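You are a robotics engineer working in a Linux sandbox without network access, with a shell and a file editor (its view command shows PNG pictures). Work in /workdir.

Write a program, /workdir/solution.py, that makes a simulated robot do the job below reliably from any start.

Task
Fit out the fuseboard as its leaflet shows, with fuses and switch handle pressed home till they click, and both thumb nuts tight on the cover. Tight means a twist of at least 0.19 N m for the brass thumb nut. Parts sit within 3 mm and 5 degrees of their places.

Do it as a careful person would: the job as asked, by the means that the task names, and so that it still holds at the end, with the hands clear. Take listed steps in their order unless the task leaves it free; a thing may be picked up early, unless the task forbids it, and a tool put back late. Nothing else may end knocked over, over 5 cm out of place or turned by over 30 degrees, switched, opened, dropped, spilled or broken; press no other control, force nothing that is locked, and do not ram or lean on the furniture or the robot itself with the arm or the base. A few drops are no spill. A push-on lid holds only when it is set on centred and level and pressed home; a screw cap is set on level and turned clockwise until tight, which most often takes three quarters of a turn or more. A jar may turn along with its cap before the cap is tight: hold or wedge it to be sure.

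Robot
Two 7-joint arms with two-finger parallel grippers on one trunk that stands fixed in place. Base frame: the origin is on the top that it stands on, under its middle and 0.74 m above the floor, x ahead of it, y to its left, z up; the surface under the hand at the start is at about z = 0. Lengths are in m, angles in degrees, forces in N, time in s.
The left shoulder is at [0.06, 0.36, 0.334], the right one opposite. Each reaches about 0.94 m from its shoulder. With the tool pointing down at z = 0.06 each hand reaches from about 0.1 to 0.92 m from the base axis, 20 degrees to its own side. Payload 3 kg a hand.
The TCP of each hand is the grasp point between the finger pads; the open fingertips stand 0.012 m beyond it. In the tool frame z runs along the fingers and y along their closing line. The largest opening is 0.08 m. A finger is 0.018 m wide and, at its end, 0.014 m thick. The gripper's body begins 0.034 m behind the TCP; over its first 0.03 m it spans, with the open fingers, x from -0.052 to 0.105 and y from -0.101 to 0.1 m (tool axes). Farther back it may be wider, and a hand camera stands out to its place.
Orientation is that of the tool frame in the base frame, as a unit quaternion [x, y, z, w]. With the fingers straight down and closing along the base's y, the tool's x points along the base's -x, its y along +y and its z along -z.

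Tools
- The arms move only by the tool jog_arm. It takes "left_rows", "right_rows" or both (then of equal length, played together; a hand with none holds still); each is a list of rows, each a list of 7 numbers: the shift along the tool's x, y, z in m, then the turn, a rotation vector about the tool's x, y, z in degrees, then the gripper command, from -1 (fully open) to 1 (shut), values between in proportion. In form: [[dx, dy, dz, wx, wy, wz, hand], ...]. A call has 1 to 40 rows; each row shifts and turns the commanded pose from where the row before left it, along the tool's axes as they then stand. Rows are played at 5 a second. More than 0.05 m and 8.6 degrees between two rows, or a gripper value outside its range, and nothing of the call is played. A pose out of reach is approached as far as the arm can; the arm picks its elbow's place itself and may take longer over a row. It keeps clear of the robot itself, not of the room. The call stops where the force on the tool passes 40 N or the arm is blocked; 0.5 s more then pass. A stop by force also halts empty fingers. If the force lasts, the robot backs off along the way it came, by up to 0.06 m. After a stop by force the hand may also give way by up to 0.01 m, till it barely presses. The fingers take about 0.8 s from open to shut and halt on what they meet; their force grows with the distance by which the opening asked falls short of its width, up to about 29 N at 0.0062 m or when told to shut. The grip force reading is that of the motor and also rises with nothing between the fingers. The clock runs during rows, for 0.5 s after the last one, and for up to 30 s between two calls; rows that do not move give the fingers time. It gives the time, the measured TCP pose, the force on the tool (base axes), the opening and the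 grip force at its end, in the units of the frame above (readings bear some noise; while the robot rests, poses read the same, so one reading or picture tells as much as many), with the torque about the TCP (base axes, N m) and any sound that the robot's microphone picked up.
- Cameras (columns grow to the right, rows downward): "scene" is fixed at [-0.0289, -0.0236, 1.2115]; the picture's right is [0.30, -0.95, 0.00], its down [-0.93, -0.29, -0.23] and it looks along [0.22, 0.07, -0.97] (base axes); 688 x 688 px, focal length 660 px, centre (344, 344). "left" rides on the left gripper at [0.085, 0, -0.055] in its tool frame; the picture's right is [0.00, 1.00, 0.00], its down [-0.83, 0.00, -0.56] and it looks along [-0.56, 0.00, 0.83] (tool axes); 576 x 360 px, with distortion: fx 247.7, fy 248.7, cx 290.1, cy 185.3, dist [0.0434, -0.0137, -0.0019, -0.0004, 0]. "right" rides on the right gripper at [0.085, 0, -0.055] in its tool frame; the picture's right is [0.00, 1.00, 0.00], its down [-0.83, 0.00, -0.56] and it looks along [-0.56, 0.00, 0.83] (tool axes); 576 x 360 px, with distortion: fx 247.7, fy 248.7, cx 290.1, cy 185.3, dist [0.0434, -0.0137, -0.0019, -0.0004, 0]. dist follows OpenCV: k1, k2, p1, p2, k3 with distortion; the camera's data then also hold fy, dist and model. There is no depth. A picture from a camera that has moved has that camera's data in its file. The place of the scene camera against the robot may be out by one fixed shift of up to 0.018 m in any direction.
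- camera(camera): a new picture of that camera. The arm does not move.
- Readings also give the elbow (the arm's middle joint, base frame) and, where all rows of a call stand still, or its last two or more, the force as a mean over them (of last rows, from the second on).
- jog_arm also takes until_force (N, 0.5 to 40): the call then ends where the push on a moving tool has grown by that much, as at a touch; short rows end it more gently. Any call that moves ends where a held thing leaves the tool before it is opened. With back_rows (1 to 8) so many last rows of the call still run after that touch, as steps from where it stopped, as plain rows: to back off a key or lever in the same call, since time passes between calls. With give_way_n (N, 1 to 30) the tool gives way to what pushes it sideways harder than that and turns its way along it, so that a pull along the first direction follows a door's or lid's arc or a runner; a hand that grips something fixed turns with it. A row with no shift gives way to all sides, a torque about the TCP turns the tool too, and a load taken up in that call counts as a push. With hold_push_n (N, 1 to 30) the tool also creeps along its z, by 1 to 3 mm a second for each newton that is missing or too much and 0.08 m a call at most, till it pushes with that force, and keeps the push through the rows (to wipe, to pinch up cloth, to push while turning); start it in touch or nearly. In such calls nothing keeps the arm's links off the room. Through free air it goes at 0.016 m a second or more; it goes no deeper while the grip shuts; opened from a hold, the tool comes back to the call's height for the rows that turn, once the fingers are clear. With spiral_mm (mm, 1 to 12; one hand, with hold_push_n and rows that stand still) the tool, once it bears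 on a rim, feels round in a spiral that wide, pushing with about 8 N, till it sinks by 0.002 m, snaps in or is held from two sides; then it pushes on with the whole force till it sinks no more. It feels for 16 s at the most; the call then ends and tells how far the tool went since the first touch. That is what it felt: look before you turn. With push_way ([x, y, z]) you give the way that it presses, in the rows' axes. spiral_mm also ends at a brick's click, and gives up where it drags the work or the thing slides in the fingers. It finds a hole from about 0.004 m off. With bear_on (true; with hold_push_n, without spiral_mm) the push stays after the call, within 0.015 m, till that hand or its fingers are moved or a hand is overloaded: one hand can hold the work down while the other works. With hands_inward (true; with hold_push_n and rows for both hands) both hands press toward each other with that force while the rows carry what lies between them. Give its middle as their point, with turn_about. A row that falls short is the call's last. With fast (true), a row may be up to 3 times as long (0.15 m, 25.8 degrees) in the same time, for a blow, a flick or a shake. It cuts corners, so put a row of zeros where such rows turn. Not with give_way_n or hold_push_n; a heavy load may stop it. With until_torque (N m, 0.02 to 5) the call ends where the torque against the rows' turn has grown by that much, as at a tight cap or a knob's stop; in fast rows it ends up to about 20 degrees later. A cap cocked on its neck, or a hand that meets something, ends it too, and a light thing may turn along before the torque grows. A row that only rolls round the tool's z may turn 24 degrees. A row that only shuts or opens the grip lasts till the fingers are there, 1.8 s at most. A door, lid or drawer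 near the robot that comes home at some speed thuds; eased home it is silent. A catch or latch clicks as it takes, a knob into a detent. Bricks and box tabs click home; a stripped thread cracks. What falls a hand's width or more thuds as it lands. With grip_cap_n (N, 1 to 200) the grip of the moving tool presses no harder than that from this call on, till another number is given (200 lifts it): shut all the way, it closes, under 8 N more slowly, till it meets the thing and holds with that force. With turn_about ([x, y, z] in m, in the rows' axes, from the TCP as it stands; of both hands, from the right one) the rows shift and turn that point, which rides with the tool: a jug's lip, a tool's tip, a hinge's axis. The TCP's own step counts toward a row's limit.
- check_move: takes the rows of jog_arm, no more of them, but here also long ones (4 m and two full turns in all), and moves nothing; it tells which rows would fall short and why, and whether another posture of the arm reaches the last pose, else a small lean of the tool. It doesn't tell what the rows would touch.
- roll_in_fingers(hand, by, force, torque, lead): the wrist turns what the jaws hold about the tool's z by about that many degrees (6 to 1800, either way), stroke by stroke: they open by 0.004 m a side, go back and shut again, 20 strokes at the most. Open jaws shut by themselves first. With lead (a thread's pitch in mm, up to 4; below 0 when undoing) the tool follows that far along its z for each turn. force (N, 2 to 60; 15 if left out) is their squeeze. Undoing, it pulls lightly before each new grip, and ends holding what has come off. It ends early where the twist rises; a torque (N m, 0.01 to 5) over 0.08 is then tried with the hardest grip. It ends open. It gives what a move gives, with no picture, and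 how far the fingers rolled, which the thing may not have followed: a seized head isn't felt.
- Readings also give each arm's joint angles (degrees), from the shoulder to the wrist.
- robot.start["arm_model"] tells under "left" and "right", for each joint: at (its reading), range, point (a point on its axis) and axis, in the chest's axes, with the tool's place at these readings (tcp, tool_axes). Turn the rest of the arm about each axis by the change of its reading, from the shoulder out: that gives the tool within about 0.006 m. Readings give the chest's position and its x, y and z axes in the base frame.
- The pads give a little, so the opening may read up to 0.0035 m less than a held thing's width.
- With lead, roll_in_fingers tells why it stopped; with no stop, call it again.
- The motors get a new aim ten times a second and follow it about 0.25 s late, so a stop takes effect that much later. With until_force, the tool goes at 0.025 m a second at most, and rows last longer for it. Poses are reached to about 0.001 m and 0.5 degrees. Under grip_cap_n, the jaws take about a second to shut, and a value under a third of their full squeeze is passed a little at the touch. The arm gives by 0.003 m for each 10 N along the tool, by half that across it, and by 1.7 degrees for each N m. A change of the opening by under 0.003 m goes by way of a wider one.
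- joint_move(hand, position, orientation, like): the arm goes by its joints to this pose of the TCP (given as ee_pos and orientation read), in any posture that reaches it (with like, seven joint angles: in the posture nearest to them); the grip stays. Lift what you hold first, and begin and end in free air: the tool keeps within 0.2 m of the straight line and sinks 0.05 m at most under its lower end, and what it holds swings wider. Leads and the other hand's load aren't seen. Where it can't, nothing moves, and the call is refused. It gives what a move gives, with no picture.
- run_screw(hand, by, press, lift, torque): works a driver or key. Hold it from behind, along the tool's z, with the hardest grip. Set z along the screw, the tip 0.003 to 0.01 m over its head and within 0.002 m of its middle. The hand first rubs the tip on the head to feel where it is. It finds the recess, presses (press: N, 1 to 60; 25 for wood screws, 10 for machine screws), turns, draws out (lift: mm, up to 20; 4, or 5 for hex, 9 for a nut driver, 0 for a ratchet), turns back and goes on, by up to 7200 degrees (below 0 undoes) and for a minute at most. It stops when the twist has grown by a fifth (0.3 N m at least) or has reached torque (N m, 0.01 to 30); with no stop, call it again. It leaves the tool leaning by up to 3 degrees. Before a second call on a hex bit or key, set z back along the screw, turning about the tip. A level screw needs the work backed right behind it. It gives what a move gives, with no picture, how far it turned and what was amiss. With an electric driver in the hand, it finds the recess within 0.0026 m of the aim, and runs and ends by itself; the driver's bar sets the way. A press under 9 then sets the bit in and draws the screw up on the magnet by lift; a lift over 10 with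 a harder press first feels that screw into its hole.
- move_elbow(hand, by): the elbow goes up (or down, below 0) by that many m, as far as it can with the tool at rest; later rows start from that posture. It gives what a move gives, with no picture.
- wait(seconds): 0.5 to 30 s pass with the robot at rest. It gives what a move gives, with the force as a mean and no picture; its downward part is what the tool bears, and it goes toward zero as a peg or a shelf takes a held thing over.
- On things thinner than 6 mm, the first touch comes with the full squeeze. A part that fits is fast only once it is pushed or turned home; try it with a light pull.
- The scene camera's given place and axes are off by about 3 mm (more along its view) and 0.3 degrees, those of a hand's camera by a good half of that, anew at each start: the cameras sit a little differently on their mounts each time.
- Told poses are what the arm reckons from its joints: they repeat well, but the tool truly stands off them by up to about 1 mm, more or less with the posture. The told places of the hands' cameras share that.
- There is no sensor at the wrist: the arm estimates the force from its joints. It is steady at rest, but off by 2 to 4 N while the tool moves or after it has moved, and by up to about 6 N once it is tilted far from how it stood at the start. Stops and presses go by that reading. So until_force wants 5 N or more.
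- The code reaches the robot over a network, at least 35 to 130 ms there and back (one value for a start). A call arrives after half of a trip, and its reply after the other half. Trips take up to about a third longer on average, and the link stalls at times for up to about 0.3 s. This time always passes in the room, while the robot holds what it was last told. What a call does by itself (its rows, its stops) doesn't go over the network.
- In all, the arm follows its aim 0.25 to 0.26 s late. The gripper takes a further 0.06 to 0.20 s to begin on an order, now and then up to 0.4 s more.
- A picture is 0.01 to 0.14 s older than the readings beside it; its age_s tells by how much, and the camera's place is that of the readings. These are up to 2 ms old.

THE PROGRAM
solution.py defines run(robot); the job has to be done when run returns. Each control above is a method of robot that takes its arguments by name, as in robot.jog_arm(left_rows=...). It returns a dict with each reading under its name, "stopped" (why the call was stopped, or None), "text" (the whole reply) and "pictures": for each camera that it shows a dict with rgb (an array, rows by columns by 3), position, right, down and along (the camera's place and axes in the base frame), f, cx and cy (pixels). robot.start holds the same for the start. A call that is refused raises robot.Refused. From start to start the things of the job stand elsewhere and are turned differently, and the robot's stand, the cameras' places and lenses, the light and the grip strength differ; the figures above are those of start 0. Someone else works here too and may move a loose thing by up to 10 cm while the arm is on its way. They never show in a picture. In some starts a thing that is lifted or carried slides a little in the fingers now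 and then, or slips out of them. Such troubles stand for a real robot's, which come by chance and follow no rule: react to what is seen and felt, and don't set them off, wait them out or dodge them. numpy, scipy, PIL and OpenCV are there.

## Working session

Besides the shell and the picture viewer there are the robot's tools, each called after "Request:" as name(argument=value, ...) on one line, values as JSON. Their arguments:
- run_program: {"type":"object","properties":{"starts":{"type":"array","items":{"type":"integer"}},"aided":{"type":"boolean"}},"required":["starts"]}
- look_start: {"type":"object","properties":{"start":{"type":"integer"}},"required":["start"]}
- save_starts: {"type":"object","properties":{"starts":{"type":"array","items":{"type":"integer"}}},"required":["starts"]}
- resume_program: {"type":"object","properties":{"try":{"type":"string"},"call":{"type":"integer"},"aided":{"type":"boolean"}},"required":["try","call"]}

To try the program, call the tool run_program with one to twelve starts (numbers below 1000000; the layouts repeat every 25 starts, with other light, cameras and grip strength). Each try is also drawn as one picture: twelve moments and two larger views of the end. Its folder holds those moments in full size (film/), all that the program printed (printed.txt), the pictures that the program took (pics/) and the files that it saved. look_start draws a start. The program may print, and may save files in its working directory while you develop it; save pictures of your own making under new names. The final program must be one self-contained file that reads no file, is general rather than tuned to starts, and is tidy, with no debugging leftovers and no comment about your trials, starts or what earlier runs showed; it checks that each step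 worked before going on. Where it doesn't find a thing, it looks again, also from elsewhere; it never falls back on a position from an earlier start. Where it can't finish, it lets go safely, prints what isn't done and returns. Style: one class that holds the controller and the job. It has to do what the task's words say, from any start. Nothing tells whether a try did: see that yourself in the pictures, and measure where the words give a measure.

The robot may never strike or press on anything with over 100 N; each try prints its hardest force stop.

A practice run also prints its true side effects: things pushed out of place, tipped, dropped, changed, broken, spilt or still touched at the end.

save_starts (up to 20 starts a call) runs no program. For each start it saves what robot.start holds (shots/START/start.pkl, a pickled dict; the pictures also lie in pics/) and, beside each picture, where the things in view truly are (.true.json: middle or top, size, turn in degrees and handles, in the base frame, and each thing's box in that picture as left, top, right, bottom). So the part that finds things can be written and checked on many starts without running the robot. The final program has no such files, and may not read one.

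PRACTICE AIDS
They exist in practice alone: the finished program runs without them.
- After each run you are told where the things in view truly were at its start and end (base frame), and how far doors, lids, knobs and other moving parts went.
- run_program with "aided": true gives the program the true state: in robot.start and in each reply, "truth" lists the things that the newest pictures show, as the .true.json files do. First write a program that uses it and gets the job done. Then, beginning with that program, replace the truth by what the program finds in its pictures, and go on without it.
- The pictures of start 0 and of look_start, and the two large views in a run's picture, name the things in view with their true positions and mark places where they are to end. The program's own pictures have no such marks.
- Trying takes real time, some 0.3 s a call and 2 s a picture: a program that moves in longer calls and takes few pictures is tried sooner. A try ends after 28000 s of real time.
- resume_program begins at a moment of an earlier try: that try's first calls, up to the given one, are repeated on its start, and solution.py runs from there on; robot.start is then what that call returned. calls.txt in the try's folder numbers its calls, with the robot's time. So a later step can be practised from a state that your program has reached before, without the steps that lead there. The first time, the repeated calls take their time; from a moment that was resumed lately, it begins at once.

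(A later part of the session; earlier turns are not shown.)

```bash
cd /workdir && cat src/b_shapes.py
```

```text
# ---------------------------------------------------------------- shapes

def rim(half_x, half_y, corner, z, at=(0, 0)):
    """A level rectangle with rounded corners, or a circle, as a ring of points."""
    steps = 1 if corner == 0 else 3 if corner < 3 else 7
    arcs = np.radians(np.arange(4)[:, None] * 90 + np.linspace(0, 90, steps))
    centres = np.array([[1, 1], [-1, 1], [-1, -1], [1, -1]]) * [half_x - corner, half_y - corner] + at
    points = (centres[:, None] + corner * np.stack([np.cos(arcs), np.sin(arcs)], -1)).reshape(-1, 2)
    return np.column_stack([points, np.full(len(points), z)]) * MM


def solid(half_x, half_y, z, at=(0, 0), corner=0.0, bevel=(0.0, 0.0), painted=True, pose=np.eye(4)):
    """An upright block or cylinder, bevelled below and above; painted if it has the thing's own colour."""
    rings = [rim(half_x - inset * size, half_y - inset * size, max(corner - inset * size, 0.1 * (corner > 0)),
                 end + inward * rise * size, at)
             for end, inward, size in zip(z, (1, -1), bevel) for inset, rise in ((0, 1), (0.29, 0.29), (1, 0))]
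    bounds = box((at[0] - half_x, at[0] + half_x), (at[1] - half_y, at[1] + half_y), z, pose=pose)
    return SimpleNamespace(points=apply(pose, np.unique(np.vstack(rings).round(8), axis=0)), box=bounds,
                           painted=painted)


def grips_on(block, turns, boxes, spare):
    """The ways to pinch a block: a frame whose y is the closing line, half sizes in mm, and what juts out there."""
    for turned in turns:
        pose, half = block[:4] @ turned, block[4, abs(turned[:3, :3]).argmax(0)]
        local = moved(inverse(pose), boxes)
        reach = abs(local[:, 1, 3]) + (abs(local[:, 1, :3]) * local[:, 4, :3]).sum(1)
        jutting = (reach > half[1] + 0.2 * MM) & (abs(boxes - block).max((1, 2)) > 0)
        yield SimpleNamespace(pose=pose, half=half / MM, jutting=jutting, spare=spare)


def make_shape(solids, marks=(), step=2.5, rests=(np.eye(4),), spin=180, spare_grips=()):
    """Points along the edges of the solids and round the marks (holes, labels) on their level faces.

    rests are the ways it can lie on a table, and spin is the turn that brings it onto itself when upright.
    It is held by the sides of its first solid; spare_grips are blocks and turns that serve only to shift it.
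    """
    edges = []
    for owner, part in enumerate(solids):
        hull = ConvexHull(part.points)
        for face, corner in product(range(len(hull.simplices)), range(3)):
            other = hull.neighbors[face, corner]
            normals = hull.equations[[face, other], :3]
            if other > face and normals[0] @ normals[1] < 0.9995:
                ends = part.points[np.delete(hull.simplices[face], corner)]
                edges.append((ends, normals, normals.sum(0), owner, part.painted, False))
    for ring, facing in marks:
        for ends in zip(ring, np.roll(ring, 1, 0)):
            edges.append((np.array(ends), [[0, 0, facing]] * 2, ring.mean(0) - np.mean(ends, 0), -1, True, True))
    samples = []
    for (start, end), *rest in edges:
        length = np.linalg.norm(end - start) / MM
        count = max(1, round(length / step)) * (length > 0.8)
        samples += [(start + (end - start) * (k + 0.5) / count, unit(end - start), length / count * MM, *rest)
                    for k in range(count)]
    points, tangents, lengths, normals, outward, owners, painted, marked = map(np.array, zip(*samples))
    corners, boxes = np.vstack([part.points for part in solids]), np.array([part.box for part in solids])
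    grips = list(grips_on(boxes[0], SIDES if spin else turn("z", np.arange(0.0, 360, 15)), boxes, False))
    grips += [grip for block, turns in spare_grips for grip in grips_on(block, turns, boxes, True)]
    return SimpleNamespace(
        points=points, tangents=tangents, lengths=lengths, normals=normals, outward=outward, owners=owners,
        painted=painted, marked=marked, sharp=marked | ((normals[:, 0] * normals[:, 1]).sum(1) < 0.6),
        boxes=boxes, coloured=np.array([part.painted for part in solids]), corners=corners, spin=spin, grips=grips,
        centre=(corners.min(0) + corners.max(0)) / 2, size=np.ptp(corners, axis=0),
        rests=[shift(z=-apply(rest, corners)[:, 2].min()) @ rest for rest in rests])


WAYS = np.arange(6) * 32.0 - 110
DOTS = np.array([(x - 9.5, -48.1, 59.55) for x in WAYS])
STUDS = (-140.0, 80.0)
ON_SIDE, ON_END, UPSIDE_DOWN = turn("y", 90.0), turn("x", 90.0), turn("y", 180.0)
SIDES, TOP_AND_FOOT = turn("z", np.arange(0.0, 360, 90)), turn("x", np.array([90.0, -90.0]))
SHAPES = {
    "shield": make_shape(
        [solid(13.55, 26.1, (0, 16), corner=2.1)],
        [(rim(7.1, 4.8, 0, z, (0, y)), facing) for y in (-14, 14) for z, facing in ((16, 1), (0, -1))],
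        rests=[np.eye(4), ON_SIDE, ON_END], spare_grips=[(box((-13.5, 13.5), (-26, 26), (0, 16)), TOP_AND_FOOT)]),
    "carrier": make_shape(
        [solid(8.9, 20.35, (20, 38.8), corner=1.8, bevel=(0, 1.3)),
         solid(11.55, 22, (11, 20), corner=1.8, bevel=(1.7, 1.7))]
        + [solid(3.5, 1.2, (0, 11), (0, y), painted=False) for y in (-14, 14)],
        rests=[np.eye(4), turn("y", 97.0), turn("x", 95.0), UPSIDE_DOWN],
        spare_grips=[(box((-11.55, 11.55), (-22, 22), (11, 20)), SIDES),
                     (box((-8.9, 8.9), (-20, 20), (11, 38.8)), TOP_AND_FOOT)]),
    "handle": make_shape(
        [solid(14.2, 8, (0, 23.1), corner=1.0, bevel=(0, 2.0))], [(rim(5.3, 4.15, 0, 0), -1)],
        rests=[np.eye(4), ON_SIDE, ON_END, UPSIDE_DOWN],
        spare_grips=[(box((-14, 14), (-8, 8), (0, 23.1)), TOP_AND_FOOT)]),
    "nut": make_shape(
        [solid(12.4, 12.4, (4, 14), corner=12.4), solid(7, 7, (0, 4), corner=7)],
        [(rim(3.3, 3.3, 3.3, z), facing) for z, facing in ((14, 1), (0, -1))],
        rests=[np.eye(4), ON_SIDE, UPSIDE_DOWN], spin=0),
    "cover": make_shape(
        [solid(30, 6, (50, 65)), solid(122.2, 30.5, (0, 50), painted=False)], step=5),
    "board": make_shape(
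        [solid(180, 75, (0, 23), bevel=(0, 3)), solid(165, 52.6, (23, 58.5), (0, -2.4), bevel=(0, 4.5)),
         solid(21.3, 25.5, (58.5, 71), (130.2, 0.7)), solid(4, 3, (71, 80.8), (130, 0))]
        + [solid(r, r, z, (x, 0), corner=r) for x in STUDS for r, z in ((5.7, (58.5, 106.4)), (3, (106.4, 119)))]
        + [solid(6.43, 4.18, (58.5, 70.8), (x, y)) for x in WAYS for y in (-14, 14)],
        [(rim(96.15, 10.1, 0, 59.55, (-30, -43.5)), 1), (rim(23.2, 5.75, 0, 59.55, (130.1, -42)), 1)]
        + [(rim(4.4, 4.4, 4.4, z, (x, y)), 1) for x, y, z in DOTS], step=4),
    "rest": make_shape([solid(125, 30, (0, 8))] + [solid(125, half, (8, 19), (0, y))
                                                   for half, y in ((6.2, -23.8), (10.4, 0), (6.2, 23.8))], step=6),
    "leaflet": make_shape([solid(210, 2, (0, 297), (0, 2), pose=shift(y=-0.0965) @ turn("x", -27.0)),
                           solid(210, 2, (0, 271), (0, -2), pose=shift(y=0.0965) @ turn("x", 12.5)),
                           solid(209, 66, (0, 70), (0, 12)), solid(209, 38, (70, 150), (0, 22))], step=10)}

# Large things seen from above, as patches: paint, height, x range, y range, weight.
PATCHES = {
    "board": [("brown", 58, (-160, 160), (-30, 48), 1), ("white", 59, (-124, 64), (-51, -36), 1),
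              ("white", 59, (110, 150), (-46, -38), 0.3), ("white", 59, (-160, 160), (-28, 48), -0.7),
              ("brown", 23, (-180, 180), (-75, 75), 2), ("brown", 23, (-215, 215), (-110, 110), -2)],
    "cover": [("smoky", 50, (-120, 120), (-28, 28), 3), ("smoky", 50, (-145, 145), (-55, 55), -3),
              ("brown", 65, (-28, 28), (-5, 5), 0.8), ("brown", 65, (-120, 120), (-28, 28), -0.8)],
    "rest": [("wood", 19, (-122, 122), (-29, 29), 1.5), ("wood", 19, (-122, 122), (-7, 7), 0.8),
             ("wood", 19, (-122, 122), (-17, -11), -0.4), ("wood", 19, (-122, 122), (11, 17), -0.4),
             ("table", 0, (-160, 160), (-70, 70), 2), ("table", 0, (-125, 125), (-30, 30), -1)],
    "leaflet": [("paper", 10, (-205, 205), (-96, -86), 0.7), ("paper", 75, (-205, 205), (-65, -50), 0.7),
                ("brown", 135, (-110, 205), (-36, -20), 1), ("table", 0, (-205, 205), (-125, -101), 1)]
    + [("table", 0, xs, (-100, -60), 0.4) for xs in ((-250, -215), (215, 250))]}

# Hue and its half width in degrees, saturation and brightness, all with the table as neutral grey of 1.
PAINTS = {
    "red": (1, 9, (0.42, 2), (0.4, 9)), "orange": (18, 8, (0.52, 2), (0.55, 9)),
    "yellow": (44, 9, (0.48, 2), (0.55, 9)), "brass": (42, 16, (0.3, 2), (0.3, 9)),
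    "green": (137, 35, (0.22, 2), (0.25, 9)), "blue": (220, 30, (0.28, 2), (0.3, 9)),
    "white": (0, 360, (-1, 0.22), (1.25, 9)), "brown": (12, 18, (0.12, 0.62), (0.1, 0.8)),
    "smoky": (36, 16, (0.12, 0.38), (0.5, 1.25)), "wood": (30, 7, (0.32, 0.6), (0.9, 9)),
    "paper": (25, 35, (0.055, 0.25), (0.7, 9)), "table": (0, 360, (-1, 0.07), (0.5, 9))}
LEVELS = {"board": (23, 58.5, 71), "rest": (8, 19), "cover": (50,)}
FAINT_MATCH, GOOD_MATCH, SURE_MATCH = 0.24, 0.42, 0.58
LEAST_SWEEP = {"board": 1.2, "cover": 1.1, "rest": 1.9, "leaflet": 2.4}
```

```bash
cd /workdir && cat src/c_see.py src/d_find.py
```

```text
# ---------------------------------------------------------------- pictures

def make_view(picture, tool, mount, screens):
    """A picture made ready for measuring; screens are the robot's boxes.

    The mount keeps what is known of its camera: the shifts of its told place from the tool's, the error of
    its seat on the hand, and the colour in which it shows the table.
    """
    axes = Rotation.from_matrix(np.column_stack([picture["right"], picture["down"], picture["along"]]))
    mount.shifts.append(picture["position"] - (tool @ CAMERA_MOUNT)[:3, 3])
    told = frame(axes.as_matrix(), picture["position"] - np.median(mount.shifts, axis=0))
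    lens = np.array([[picture["f"], 0, picture["cx"] - 0.5], [0, picture["fy"], picture["cy"] - 0.5], [0, 0, 1]])
    view = SimpleNamespace(told=told, tool=told @ inverse(CAMERA_MOUNT), mount=mount, screens=screens, lens=lens,
                           bend=np.array(picture["dist"], float), extent=np.array(picture["rgb"].shape[1::-1]) - 1)
    image = cv2.GaussianBlur(picture["rgb"].astype(np.float32), (0, 0), 0.6) + 1
    grid = np.mgrid[4:view.extent[0]:8, 4:view.extent[1]:8].reshape(2, -1).T
    floor = on_level(view, grid, 0.0)
    greys = sample(image, grid[(floor[:, 0] > 0) & (floor[:, 0] < 0.6) & in_sight(view, floor)])
    greys = greys[np.ptp(greys, axis=1) < 0.25 * greys.max(1, initial=0)]
    if len(greys) > 150:
        mount.table = np.median(greys[:, 1]) * np.median(greys / greys[:, 1:2], axis=0)
    view.image = image / mount.table.astype(np.float32)
    view.hsv = cv2.cvtColor(cv2.GaussianBlur(view.image, (0, 0), 0.7), cv2.COLOR_RGB2HSV)
    view.glare, view.paints = image[..., :2].min(2) > 240, {}
    return view


def paint_map(view, paint):
    """How well each pixel has this paint, from 0 to 1."""
    if paint not in view.paints:
        hue, width, saturations, values = PAINTS[paint]
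        h, s, v = cv2.split(view.hsv)
        if paint == "white":
            window = 2 * int(0.04 * view.lens[0, 0] / max(view.told[2, 3], 0.1)) + 1
            v = v / np.maximum(cv2.medianBlur(np.uint8(np.minimum(v, 2.5) * 100), window) / 100, 0.85)
        margins = [(width - abs((h - hue + 180) % 360 - 180)) / 5, (v / values[0] - 1) * 4, (1 - v / values[1]) * 4]
        margins += [side * (s - bound) / min(0.12, abs(bound) / 2) for side, bound in zip((1, -1), saturations)]
        match = np.clip(np.min(margins, axis=0) + 0.5, 0, 1).astype(np.float32)
        if paint == "brass":
            reach = int(0.03 * view.lens[0, 0] / max(view.told[2, 3], 0.15))
            match = np.maximum(match, view.glare * cv2.dilate(cv2.erode(match, None), np.ones((reach, reach))))
        view.paints[paint] = match
    return view.paints[paint]


def sample(image, pixels):
    flat = pixels.reshape(-1, 2).astype(np.float32)
    rows = np.resize(flat, (len(flat) // 256 + 1, 256, 2))
    values = cv2.remap(image, rows, None, cv2.INTER_LINEAR, borderMode=cv2.BORDER_REPLICATE)
    return values.reshape((-1,) + image.shape[2:])[:len(flat)].reshape(pixels.shape[:-1] + image.shape[2:])


def camera_pose(view):
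    return view.told @ view.mount.error


def project(view, points):
    camera = camera_pose(view)
    local = (points - camera[:3, 3]) @ camera[:3, :3]
    x, y = np.clip(local[..., :2] / np.maximum(local[..., 2:], 1e-6), -1.4, 1.4).T
    k1, k2, p1, p2, k3 = view.bend
    square = x * x + y * y
    scale = 1 + square * (k1 + square * (k2 + square * k3)) + 2 * (p1 * y + p2 * x)
    return np.stack([x * scale + p2 * square, y * scale + p1 * square]).T * np.diag(view.lens)[:2] + view.lens[:2, 2]


def on_level(view, pixels, height):
    """Where the pixels' rays come down to this height."""
    flat = cv2.undistortPoints(np.array(pixels, float).reshape(-1, 1, 2), view.lens, view.bend)[:, 0]
    camera = camera_pose(view)
    rays = np.column_stack([flat, np.ones(len(flat))]) @ camera[:3, :3].T
    return camera[:3, 3] + rays * ((height - camera[2, 3]) / np.minimum(rays[:, 2:], -0.02))


def crossings(eye, points, boxes):
    """For each box and point: where the line from the eye (0) to the point (1) enters it; infinite if nowhere."""
    back = inverse(boxes[:, :4])
    start = apply(back, eye[None])
    way = apply(back, points) - start
    way[abs(way) < 1e-9] = 1e-9
    half = (boxes[:, 4, :3] + 0.8 * boxes[:, 4, 3:] - 0.2 * MM)[:, None] * np.sign(way)
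    near, far = ((-half - start) / way).max(2), ((half - start) / way).min(2)
    return np.where((near < far) & (near > 0), near, np.inf)


def in_sight(view, points, screens=NOTHING):
    """Which points are in the picture and neither behind the robot nor behind the screens."""
    pixels = project(view, points)
    seen = ((pixels > 3) & (pixels < view.extent - 3)).all(1)
    if seen.any():
        eye, boxes = camera_pose(view)[:3, 3], np.concatenate([view.screens, screens])
        middle = points[seen].mean(0)
        spread = np.linalg.norm(points[seen] - middle, axis=1).max()
        along = np.clip((boxes[:, :3, 3] - eye) @ (middle - eye) / np.sum((middle - eye) ** 2), 0, 1)
        aside = np.linalg.norm(boxes[:, :3, 3] - eye - along[:, None] * (middle - eye), axis=1)
        boxes = boxes[aside < spread + np.linalg.norm(boxes[:, 4, :3], axis=1) + 1.4 * boxes[:, 4, 3]]
        seen[seen] = (crossings(eye, points[seen], boxes) > 1).all(0)
    return seen


def outline(view, shape, pose, screens, tops_only=False):
    """The shape's edges that should show in the picture, and which of them bound its paint."""
    eye = apply(inverse(pose), camera_pose(view)[None, :3, 3])[0]
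    facing = np.einsum("nij,nj->ni", shape.normals, eye - shape.points) > 0
    upward = facing & (shape.normals @ pose[2, :3] > 0.7)
    border, top = facing[:, 0] != facing[:, 1], upward[:, 0] != upward[:, 1]
    index = np.flatnonzero(border | top | shape.sharp & facing[:, 0])
    entries = crossings(eye, shape.points[index], shape.boxes)
    entries[np.arange(len(shape.boxes))[:, None] == shape.owners[index]] = np.inf
    free = (entries > 1).all(0)
    index, alone = index[free], np.isinf(entries[shape.coloured][:, free]).all(0)
    points = apply(pose, shape.points[index])
    seen = in_sight(view, points, screens)
    share = shape.lengths[index][seen].sum() / shape.lengths[index].sum()
    index, points, alone = index[seen], points[seen], alone[seen]
    steps = np.stack([0 * points, shape.tangents[index], unit(shape.outward[index])]) @ pose[:3, :3].T * 0.1 * MM
    if tops_only:
        top = top[index] & (points[:, 2] > apply(pose, shape.corners)[:, 2].max() - 8 * MM)
        steps[2, top, 2] = 0
    pixels, along, outward = project(view, points + steps)
    normals = unit((along - pixels)[:, ::-1] * [1, -1])
    normals *= np.where(((outward - pixels) * normals).sum(1, keepdims=True) < 0, -1, 1)
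    bounds = shape.painted[index] & (shape.marked[index] | (top if tops_only else border[index] & alone))
    return SimpleNamespace(
        points=points, pixels=pixels, normals=normals, share=share, bounds=bounds,
        lengths=shape.lengths[index] * np.linalg.norm(along - pixels, axis=1) / (0.1 * MM),
        crisp=(border | shape.sharp)[index])


def nearest_edges(view, edges, reach):
    """How far along its normal each edge really lies, in pixels, and how plainly it shows there (0 to 1)."""
    steps = np.arange(-reach - 1, reach + 1.01, 0.5)
    sideways = np.array([-1, 0, 1])[:, None, None] * edges.normals[:, ::-1] * [1, -1]
    strip = sample(view.image, (edges.pixels + sideways)[:, :, None] + steps[:, None] * edges.normals[:, None])
    profile = strip.mean(0)
    across = np.linalg.norm(profile[:, 2:] - profile[:, :-2], axis=2)
    along = np.linalg.norm(strip[2] - strip[0], axis=2)[:, 2:-2] / 2
    before, peak, after = across[:, :-2], across[:, 1:-1], across[:, 2:]
    plain = np.maximum(peak - along, 0) * (peak >= before) * (peak > after)
    best = (np.sqrt(plain) * np.exp(-(steps[2:-2] / reach) ** 2)).argmax(1)
    before, peak, after, plain = (a[np.arange(len(best)), best] for a in (before, peak, after, plain))
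    offset = steps[best + 2] + np.clip(0.25 * (before - after) / np.minimum(before - 2 * peak + after, -1e-6), -1, 1)
    return offset, plain ** 2 / (plain ** 2 + 0.06 ** 2)


def fit_together(views, bodies, reaches, mount_slack=1e-6, axes=np.eye(3)):
    """Moves bodies onto the pictures' edges, and with mount_slack the cameras on their mounts too.

    A body is a shape, its pose, its slack and the boxes that may hide it. A slack says how far it may be
    off: three shifts in mm and three turns in degrees, along the given axes. Gives the bodies' new poses.
    """
    shapes, poses, slacks, screens = map(list, zip(*bodies))
    mounts = list({id(view.mount): view.mount for view in views}.values())
    prior = (np.array(slacks + [np.ones(6) * mount_slack] * len(mounts)) * np.repeat([MM, np.radians(1)], 3)).ravel()
    total = np.zeros(len(prior))
    for reach in reaches:
        pivots = [frame(axes, apply(pose, shape.centre[None])[0]) for shape, pose in zip(shapes, poses)]
        rates, errors, weights = [], [], []
        for view, k in product(views, range(len(bodies))):
            edges = outline(view, shapes[k], poses[k], screens[k])
            offset, plain = nearest_edges(view, edges, reach)
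            camera = camera_pose(view)
            local = apply(inverse(camera), edges.points)
            pull = np.column_stack([edges.normals, -(edges.normals * local[:, :2]).sum(1) / local[:, 2]])
            pull *= view.lens[0, 0] / local[:, 2:]
            own = pull @ camera[:3, :3].T @ axes
            rate = np.zeros((len(pull), len(prior) // 6, 6))
            rate[:, k] = np.hstack([own, np.cross(apply(inverse(pivots[k]), edges.points), own)])
            rate[:, len(bodies) + [mount is view.mount for mount in mounts].index(True)] = -np.hstack(
                [pull, np.cross(local, pull)])
            rates.append(rate.reshape(-1, len(prior)) * prior)
            errors.append(offset)
            weights.append(plain * edges.lengths * np.where(edges.crisp, 0.5, 0.2))
        rates, errors, weights = np.vstack(rates), np.concatenate(errors), np.concatenate(weights)
        step = np.zeros(len(prior))
        for softness in np.array([1, 0.5, 0.3, 0.25]) * reach:
            weighted = rates.T * weights / (1 + ((errors - rates @ step) / softness) ** 2) ** 2
            step = np.linalg.solve(weighted @ rates + np.eye(len(prior)), weighted @ errors - total)
        total += step
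        changes = [twist(change) for change in (step * prior).reshape(-1, 6)]
        poses = [pivot @ change @ inverse(pivot) @ pose for pivot, change, pose in zip(pivots, changes, poses)]
        for mount, change in zip(mounts, changes[len(bodies):]):
            mount.error = mount.error @ change
    return poses


def fit_edges(views, shape, pose, slack, screens, reaches=(4, 3, 2, 2), axes=np.eye(3)):
    return fit_together(views, [(shape, pose, slack, screens)], reaches, axes=axes)[0]


def paint_match(view, edges, paint, shifts=np.zeros((1, 2))):
    """For each shift of the outline: how far the paint lies just inside it and not just outside."""
    pixels, normals, lengths = edges.pixels[edges.bounds], edges.normals[edges.bounds], edges.lengths[edges.bounds]
    if len(pixels) == 0:
        return np.zeros(len(shifts))
    gap = max(1.5, 2 * MM * view.lens[0, 0] / np.linalg.norm(edges.points.mean(0) - view.told[:3, 3]))
    inside, outside = sample(paint_map(view, paint),
                             pixels + np.array([-gap, gap])[:, None, None, None] * normals + shifts[:, None])
    return (inside - outside) @ lengths / lengths.sum()


def edge_match(view, edges):
    """How much of the outline lies on edges in the picture."""
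    offset, plain = nearest_edges(view, edges, 2)
    return plain / (1 + offset ** 4) @ edges.lengths / (edges.lengths.sum() + 1e-9)


def agreement(views, thing, pose, screens):
    """How well the pictures show the thing at this pose (0 to 1), and how much of it they show at all."""
    scores, shares = [0.0], [1e-6]
    for view in views:
        edges = outline(view, thing.shape, pose, screens, thing.paint == "white")
        if edges.share > 0.2:
            score = edge_match(view, edges)
            if thing.paint:
                score = np.sqrt(score * max(paint_match(view, edges, thing.paint)[0], 0))
            scores.append(score)
            shares.append(edges.share ** 2)
    return np.average(scores, weights=shares), sum(shares)


def sweep(views, kind):
    """The pose on the table at which a large thing's patches best match all pictures, seen from above."""
    cell, origin = 5 * MM, np.array([-0.1, -0.9])
    grid = np.mgrid[0:200, 0:360].transpose(1, 2, 0) * cell + origin
    maps = {}
    for paint, height in {patch[:2] for patch in PATCHES[kind]}:
        points = np.column_stack([grid.reshape(-1, 2), np.full(grid.size // 2, height * MM)])
        total, count = np.zeros(len(points)), np.zeros(len(points))
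        for view in views:
            seen = in_sight(view, points)
            total[seen] += sample(paint_map(view, paint), project(view, points[seen]))
            count += seen
        maps[paint, height] = (total / np.maximum(count, 1)).reshape(grid.shape[:2]).astype(np.float32)
    found = []
    for yaw in np.arange(0.0, 360, 4):
        local = np.mgrid[-55:56, -55:56].transpose(1, 2, 0) * cell / MM @ turn("z", yaw)[:2, :2]
        score = 0
        for paint, height, xs, ys, weight in PATCHES[kind]:
            depth = np.minimum(local - [xs[0], ys[0]], [xs[1], ys[1]] - local).min(2)
            kernel = np.clip(depth * MM / cell + 0.5, 0, 1)
            score = score + cv2.filter2D(maps[paint, height], -1, kernel * weight / kernel.sum(),
                                         borderType=cv2.BORDER_CONSTANT)
        found.append((score.max(), shift(*grid.reshape(-1, 2)[score.argmax()]) @ turn("z", yaw)))
    return max(found, key=lambda entry: entry[0])


# ---------------------------------------------------------------- finding things

def boxes_of(things):
    return np.concatenate([np.zeros((0, 5, 4))] + [moved(thing.pose, thing.shape.boxes) for thing in things])


def centre_of(thing, pose=None):
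    return apply(thing.pose if pose is None else pose, thing.shape.centre[None])[0]


def blobs(view, paint):
    """The pixels in the middle of those patches of a paint that could be a small part, or two."""
    mask = cv2.medianBlur((paint_map(view, paint) > 0.5).astype(np.uint8), 3)
    _, labels, stats, _ = cv2.connectedComponentsWithStats(mask)
    found = []
    for label in 1 + np.flatnonzero(stats[1:, cv2.CC_STAT_AREA] > 25):
        pixels = np.argwhere(labels == label)[:, ::-1]
        middle = pixels.mean(0)
        point = on_level(view, middle, 0.02)
        area = len(pixels) * (apply(inverse(camera_pose(view)), point)[0, 2] / view.lens[0, 0] / MM) ** 2
        if 120 < area < 7000 and -0.06 < point[0, 0] < 0.85 and abs(point[0, 1]) < 1:
            spreads, ways = np.linalg.eigh(np.cov(pixels.T))
            found += [middle + side * np.sqrt(spreads[1]) * ways[:, 1] for side in ((0, 1, -1) if area > 3000 else (0,))]
    return found


def levels_under(view, pixel, thing, fixtures):
    """The heights on which a part at this pixel could stand, on the table or a large thing; none for the label."""
    levels = []
    for fixture in fixtures:
        if fixture.kind == "board" and thing.paint == "white":
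            point = apply(inverse(fixture.pose), on_level(view, pixel, DOTS[0, 2] * MM))[0]
            if abs(point[0]) < 0.16 and abs(point[1] + 0.0435) < 0.01:
                return []
        for level in LEVELS.get(fixture.kind, ()):
            point = apply(inverse(fixture.pose), on_level(view, pixel, level * MM + thing.shape.centre[2]))[0]
            if (abs(point[:2]) < fixture.shape.size[:2] / 2).all():
                levels.append(level * MM + fixture.pose[2, 3])
    point = on_level(view, pixel, thing.shape.centre[2])
    solid_things = boxes_of([fixture for fixture in fixtures if fixture.kind != "cover"])
    return levels + [0.0] * bool(in_sight(view, point, solid_things)[0])


def guesses(view, pixel, thing, levels):
    """For each way that the part can lie at this pixel, the pose whose outline suits the paint best."""
    shape, found = thing.shape, []
    for level, rest in product(levels, shape.rests):
        height = level + centre_of(thing, rest)[2]
        centre = on_level(view, pixel, height)[0]
        size = view.lens[0, 0] / np.linalg.norm(centre - view.told[:3, 3])
        shifts = np.mgrid[-4:5, -4:5].reshape(2, -1).T * size * (3.5 if thing.paint == "white" else 2.5) * MM
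        trials = []
        for yaw in np.arange(0.0, max(shape.spin, 1) if abs(rest[2, 2]) > 0.9 else 360, 18):
            turned = turn("z", yaw) @ rest
            turned = shift(*-centre_of(thing, turned)) @ turned
            edges = outline(view, shape, shift(*centre) @ turned, NOTHING, thing.paint == "white")
            scores = paint_match(view, edges, thing.paint, shifts) * min(1, edges.share / 0.7)
            trials.append((scores.max(), pixel + shifts[scores.argmax()], turned))
        score, middle, turned = max(trials, key=lambda trial: trial[0])
        found.append((score, shift(*on_level(view, middle, height)[0]) @ turned))
    return found


def settle(views, thing, pose, screens):
    """Fits a thing that lies about at this pose; gives how well the pictures agree, and the fitted pose."""
    views = [view for view in views if in_sight(view, apply(pose, thing.shape.corners[::5])).any()]
    if not views:
        return 0.0, pose
    aloft = apply(pose, thing.shape.corners)[:, 2].min() > 4 * MM
    slack = [5, 5, 3, 4, 4, 8] if aloft else [5, 5, 0.4, 0.05, 0.05, 8]
    if thing.shape.spin == 0 and abs(pose[2, 2]) > 0.9:
        slack[5] = 0.01
    pose = fit_edges(views, thing.shape, pose, slack, screens)
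    score, share = agreement(views, thing, pose, screens)
    return score * min(1, 0.5 + 0.5 * share, 0.95 + 0.02 * share) - 0.04 * (lean(pose) > 30) - 0.03 * aloft, pose


def find_parts(views, wanted, known, hunches=()):
    """Gives a pose to each wanted small part that the pictures show; a hunch is a score, a thing and a pose."""
    fixtures = [thing for thing in known if thing.kind in PATCHES]
    screens = boxes_of([thing for thing in known if thing.kind != "cover"])
    supports = np.concatenate([boxes_of(known), TABLE])
    sorts = {(thing.kind, thing.paint): thing for thing in wanted}
    taken = [centre_of(thing) for thing in known if thing.kind not in PATCHES]
    candidates = list(hunches)
    for view, paint in product(views, sorted({thing.paint for thing in wanted})):
        for pixel in blobs(view, paint):
            explained = taken + [centre_of(thing, pose) for score, thing, pose in candidates if score > 0.75]
            if any(np.linalg.norm(on_level(view, pixel, point[2]) - point) < 0.014 for point in explained):
                continue
            rough = [(score, thing, pose) for thing in sorts.values() if thing.paint == paint
                     for score, pose in guesses(view, pixel, thing, levels_under(view, pixel, thing, fixtures))]
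            rough.sort(key=lambda entry: -entry[0])
            for score, thing, pose in rough[:5]:
                if score > max(0.3, 0.6 * rough[0][0]):
                    score, pose = settle(views, thing, pose, screens)
                    gap = clearance(moved(pose, thing.shape.boxes), supports)
                    candidates.append((score - 0.2 * (gap < -7 * MM or gap > 5 * MM), thing, pose))
    for score, sort, pose in sorted(candidates, key=lambda entry: -entry[0]):
        free = [thing for thing in wanted if thing.pose is None and (thing.kind, thing.paint) == (sort.kind, sort.paint)]
        centre = centre_of(sort, pose)
        if free and score > GOOD_MATCH and all(np.linalg.norm(centre - point) > 0.021 for point in taken):
            thing = min(free, key=lambda thing: thing is not sort)
            thing.pose, thing.score = pose, score
            taken.append(centre)
    return candidates


def read_label(views, board):
    """The colour that the board's label gives for each way; None while a dot has not been in sight."""
    order = []
    for dot in apply(board.pose, DOTS * MM):
        showing = [view for view in views if in_sight(view, dot[None], boxes_of([board]))[0]]
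        if not showing:
            return None
        view = min(showing, key=lambda view: np.linalg.norm(view.told[:3, 3] - dot))
        pixels = project(view, dot + rim(1.5, 1.5, 1.5, 0))
        hue, saturation, _ = cv2.cvtColor(sample(view.image, pixels).mean(0)[None, None], cv2.COLOR_RGB2HSV)[0, 0]
        order.append("white" if saturation < 0.25 else min(
            ("red", "yellow", "green", "blue"), key=lambda paint: abs((PAINTS[paint][0] - hue + 180) % 360 - 180)))
    return order


def shading(view, pixels):
    """How the brightness changes within pairs of pixels, as a unit vector to compare with others."""
    ends = np.log(sample(view.image, pixels).sum(-1) + 0.2)
    return unit(np.tanh(4 * (ends[..., 0] - ends[..., 1])))


def surface_of(view, shape, pose):
    """Pairs of neighbouring points on the faces that a thing shows, and the shading that it has there."""
    eye, pixels = camera_pose(view)[:3, 3], project(view, apply(pose, shape.corners))
    low, high = np.maximum(pixels.min(0), 0), np.minimum(pixels.max(0), view.extent)
    grid = np.mgrid[low[0]:high[0]:2, low[1]:high[1]:2].transpose(1, 2, 0)
    rays = np.column_stack([cv2.undistortPoints(grid.reshape(-1, 1, 2), view.lens, view.bend)[:, 0],
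                            np.ones(grid.size // 2)]) @ camera_pose(view)[:3, :3].T
    depths = np.minimum(crossings(eye, eye + rays, moved(pose, shape.boxes[shape.coloured])).min(0), 1)
    points = eye + rays * depths[:, None]
    shown = ((depths < 1) & in_sight(view, points)).reshape(grid.shape[:2])
    index = np.where(cv2.erode(shown.astype(np.uint8), np.ones((5, 5))), np.arange(shown.size).reshape(shown.shape), -1)
    pairs = np.hstack([[index[1:].ravel(), index[:-1].ravel()], [index[:, 1:].ravel(), index[:, :-1].ravel()]]).T
    points = points[pairs[pairs.min(1) >= 0]]
    return SimpleNamespace(points=apply(inverse(pose), points), shading=shading(view, project(view, points)))


def fit_hold(view, shape, hold):
    """Where a thing sits in the fingers, given about where, and how it is turned."""
    return inverse(view.tool) @ fit_edges([view], shape, view.tool @ hold, [1, 0.5, 1, 0.02, 0.02, 0.02], NOTHING,
                                          (4, 3, 2, 2), view.tool[:3, :3])


def slide_in_fingers(view, thing):
    """How a held thing has slid and swung since its surface was noted, and how well that explains the picture."""
    swings = [0, *np.outer([2, 4, 7, 11, 16, 24], [1, -1]).ravel()]
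    x, z, swing = np.array(list(product(range(-12, 13), range(-8, 17), swings))).T
    tool, slides = view.tool, shift(x * MM, 0, z * MM) @ turn("y", swing)
    edges = outline(view, thing.shape, tool @ thing.hold, NOTHING)
    pixels = project(view, apply(tool @ slides @ inverse(tool), edges.points))
    inner, outer = (sample(view.image, pixels + side * edges.normals) for side in (-1.5, 1.5))
    contrast = ((inner - outer) ** 2).sum(-1) * ((pixels > 0) & (pixels < view.extent)).all(-1)
    scores = np.average(contrast / (contrast + 0.15 ** 2), 1, edges.lengths * (1 + edges.bounds))
    scores += 0.04 * (swing == 0) + 0.04 * (abs(x) + abs(z) + abs(swing) == 0) - 0.003 * np.hypot(x, z)
    likely = np.argsort(-scores - (swing == 0) * (np.hypot(x, z) < 1.5))[:250]
    points = apply(tool @ slides[likely] @ thing.hold, thing.surface.points.reshape(-1, 3))
    alike = shading(view, project(view, points).reshape(len(likely), -1, 2, 2)) @ thing.surface.shading
    best = (scores[likely] + alike).argmax()
    return slides[likely[best]], alike[best]


# ---------------------------------------------------------------- grasps

def crowding(gaps):
    """The cost of a hand that comes so near to something."""
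    return np.where(gaps < 2.4 * MM, np.inf, 2 * np.maximum(1 - gaps / (8 * MM), 0) ** 2)


def grasps_on(shape, pose, pitch, makeshift):
    """For each line along which the fingers can close on a thing: tool poses, their costs and the thing's width.

    Makeshift grasps use the spare grips too, and may close askew, so that the thing turns into line with the
    fingers: span is the opening that clears it before that, and holds say where it is in the fingers afterwards.
    """
    is_round, own = shape.spin == 0, moved(pose, shape.boxes)
    for grip in shape.grips:
        block, (half_x, half_y, half_z) = pose @ grip.pose, grip.half
        closing, width = block[:3, 1], 2 * half_y * MM
        if abs(closing[2]) > (0.14 if is_round else 0.3) or grip.spare and not makeshift:
            continue
        down = unit(closing[2] * closing - [0, 0, 1])
        tool = frame(np.column_stack([np.cross(closing, down), closing, down]), block[:3, 3]) @ turn("y", pitch)
        across, along = np.mgrid[-9:10:1.5, -18:4:1.5].reshape(2, -1) * MM
        tools = tool @ shift(across, 0, along)
        x, z = np.mgrid[-1:1:21j, -1:1:13j].reshape(2, -1) * [[4 if is_round else min(half_x, 20) - 1], [half_z - 0.5]]
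        face = apply(inverse(tools) @ block, np.column_stack([x, 0 * x, z]) * MM) / MM
        touched = (abs(face[..., 0]) <= 9) & (abs(face[..., 2] - 3) <= 9)
        area = touched.mean(1) * np.ptp(z) * (20 if is_round else np.ptp(x))
        off_centre = touched @ x / np.maximum(touched.sum(1), 1)
        costs = 2 * (1 - np.minimum(area, 220) / 220) + (off_centre / 5) ** 2 + (across / (15 * MM)) ** 2 + grip.spare
        hand = hand_boxes(width)
        costs += crowding(np.minimum(clearance(moved(tools, hand[4:]), own),
                                     clearance(moved(tools, hand[:4]), own[grip.jutting]) + 1.5 * MM))
        usable = (area > 60) & np.isfinite(costs)
        tools, costs = tools[usable], costs[usable]
        for skew in (0, 12, -12, 24, -24, 36, -36) if makeshift and not is_round else (0,):
            radians = np.radians(abs(skew))
            span = width / np.cos(radians) + np.tan(radians) * (0.018 + 0.0003 * abs(pitch))
            if usable.any() and span < 0.07:
                turned = frame(turn("z", skew)[:3, :3] @ tools[:, :3, :3], tools[:, :3, 3])
                tight = clearance(moved(turned, hand_boxes(span + 0.005)), own) < 1 * MM if skew else False
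                yield SimpleNamespace(tools=turned, holds=inverse(tools) @ pose, width=width, span=span,
                                      costs=np.where(tight, np.inf, costs + (skew != 0) + abs(skew) / 20))
```

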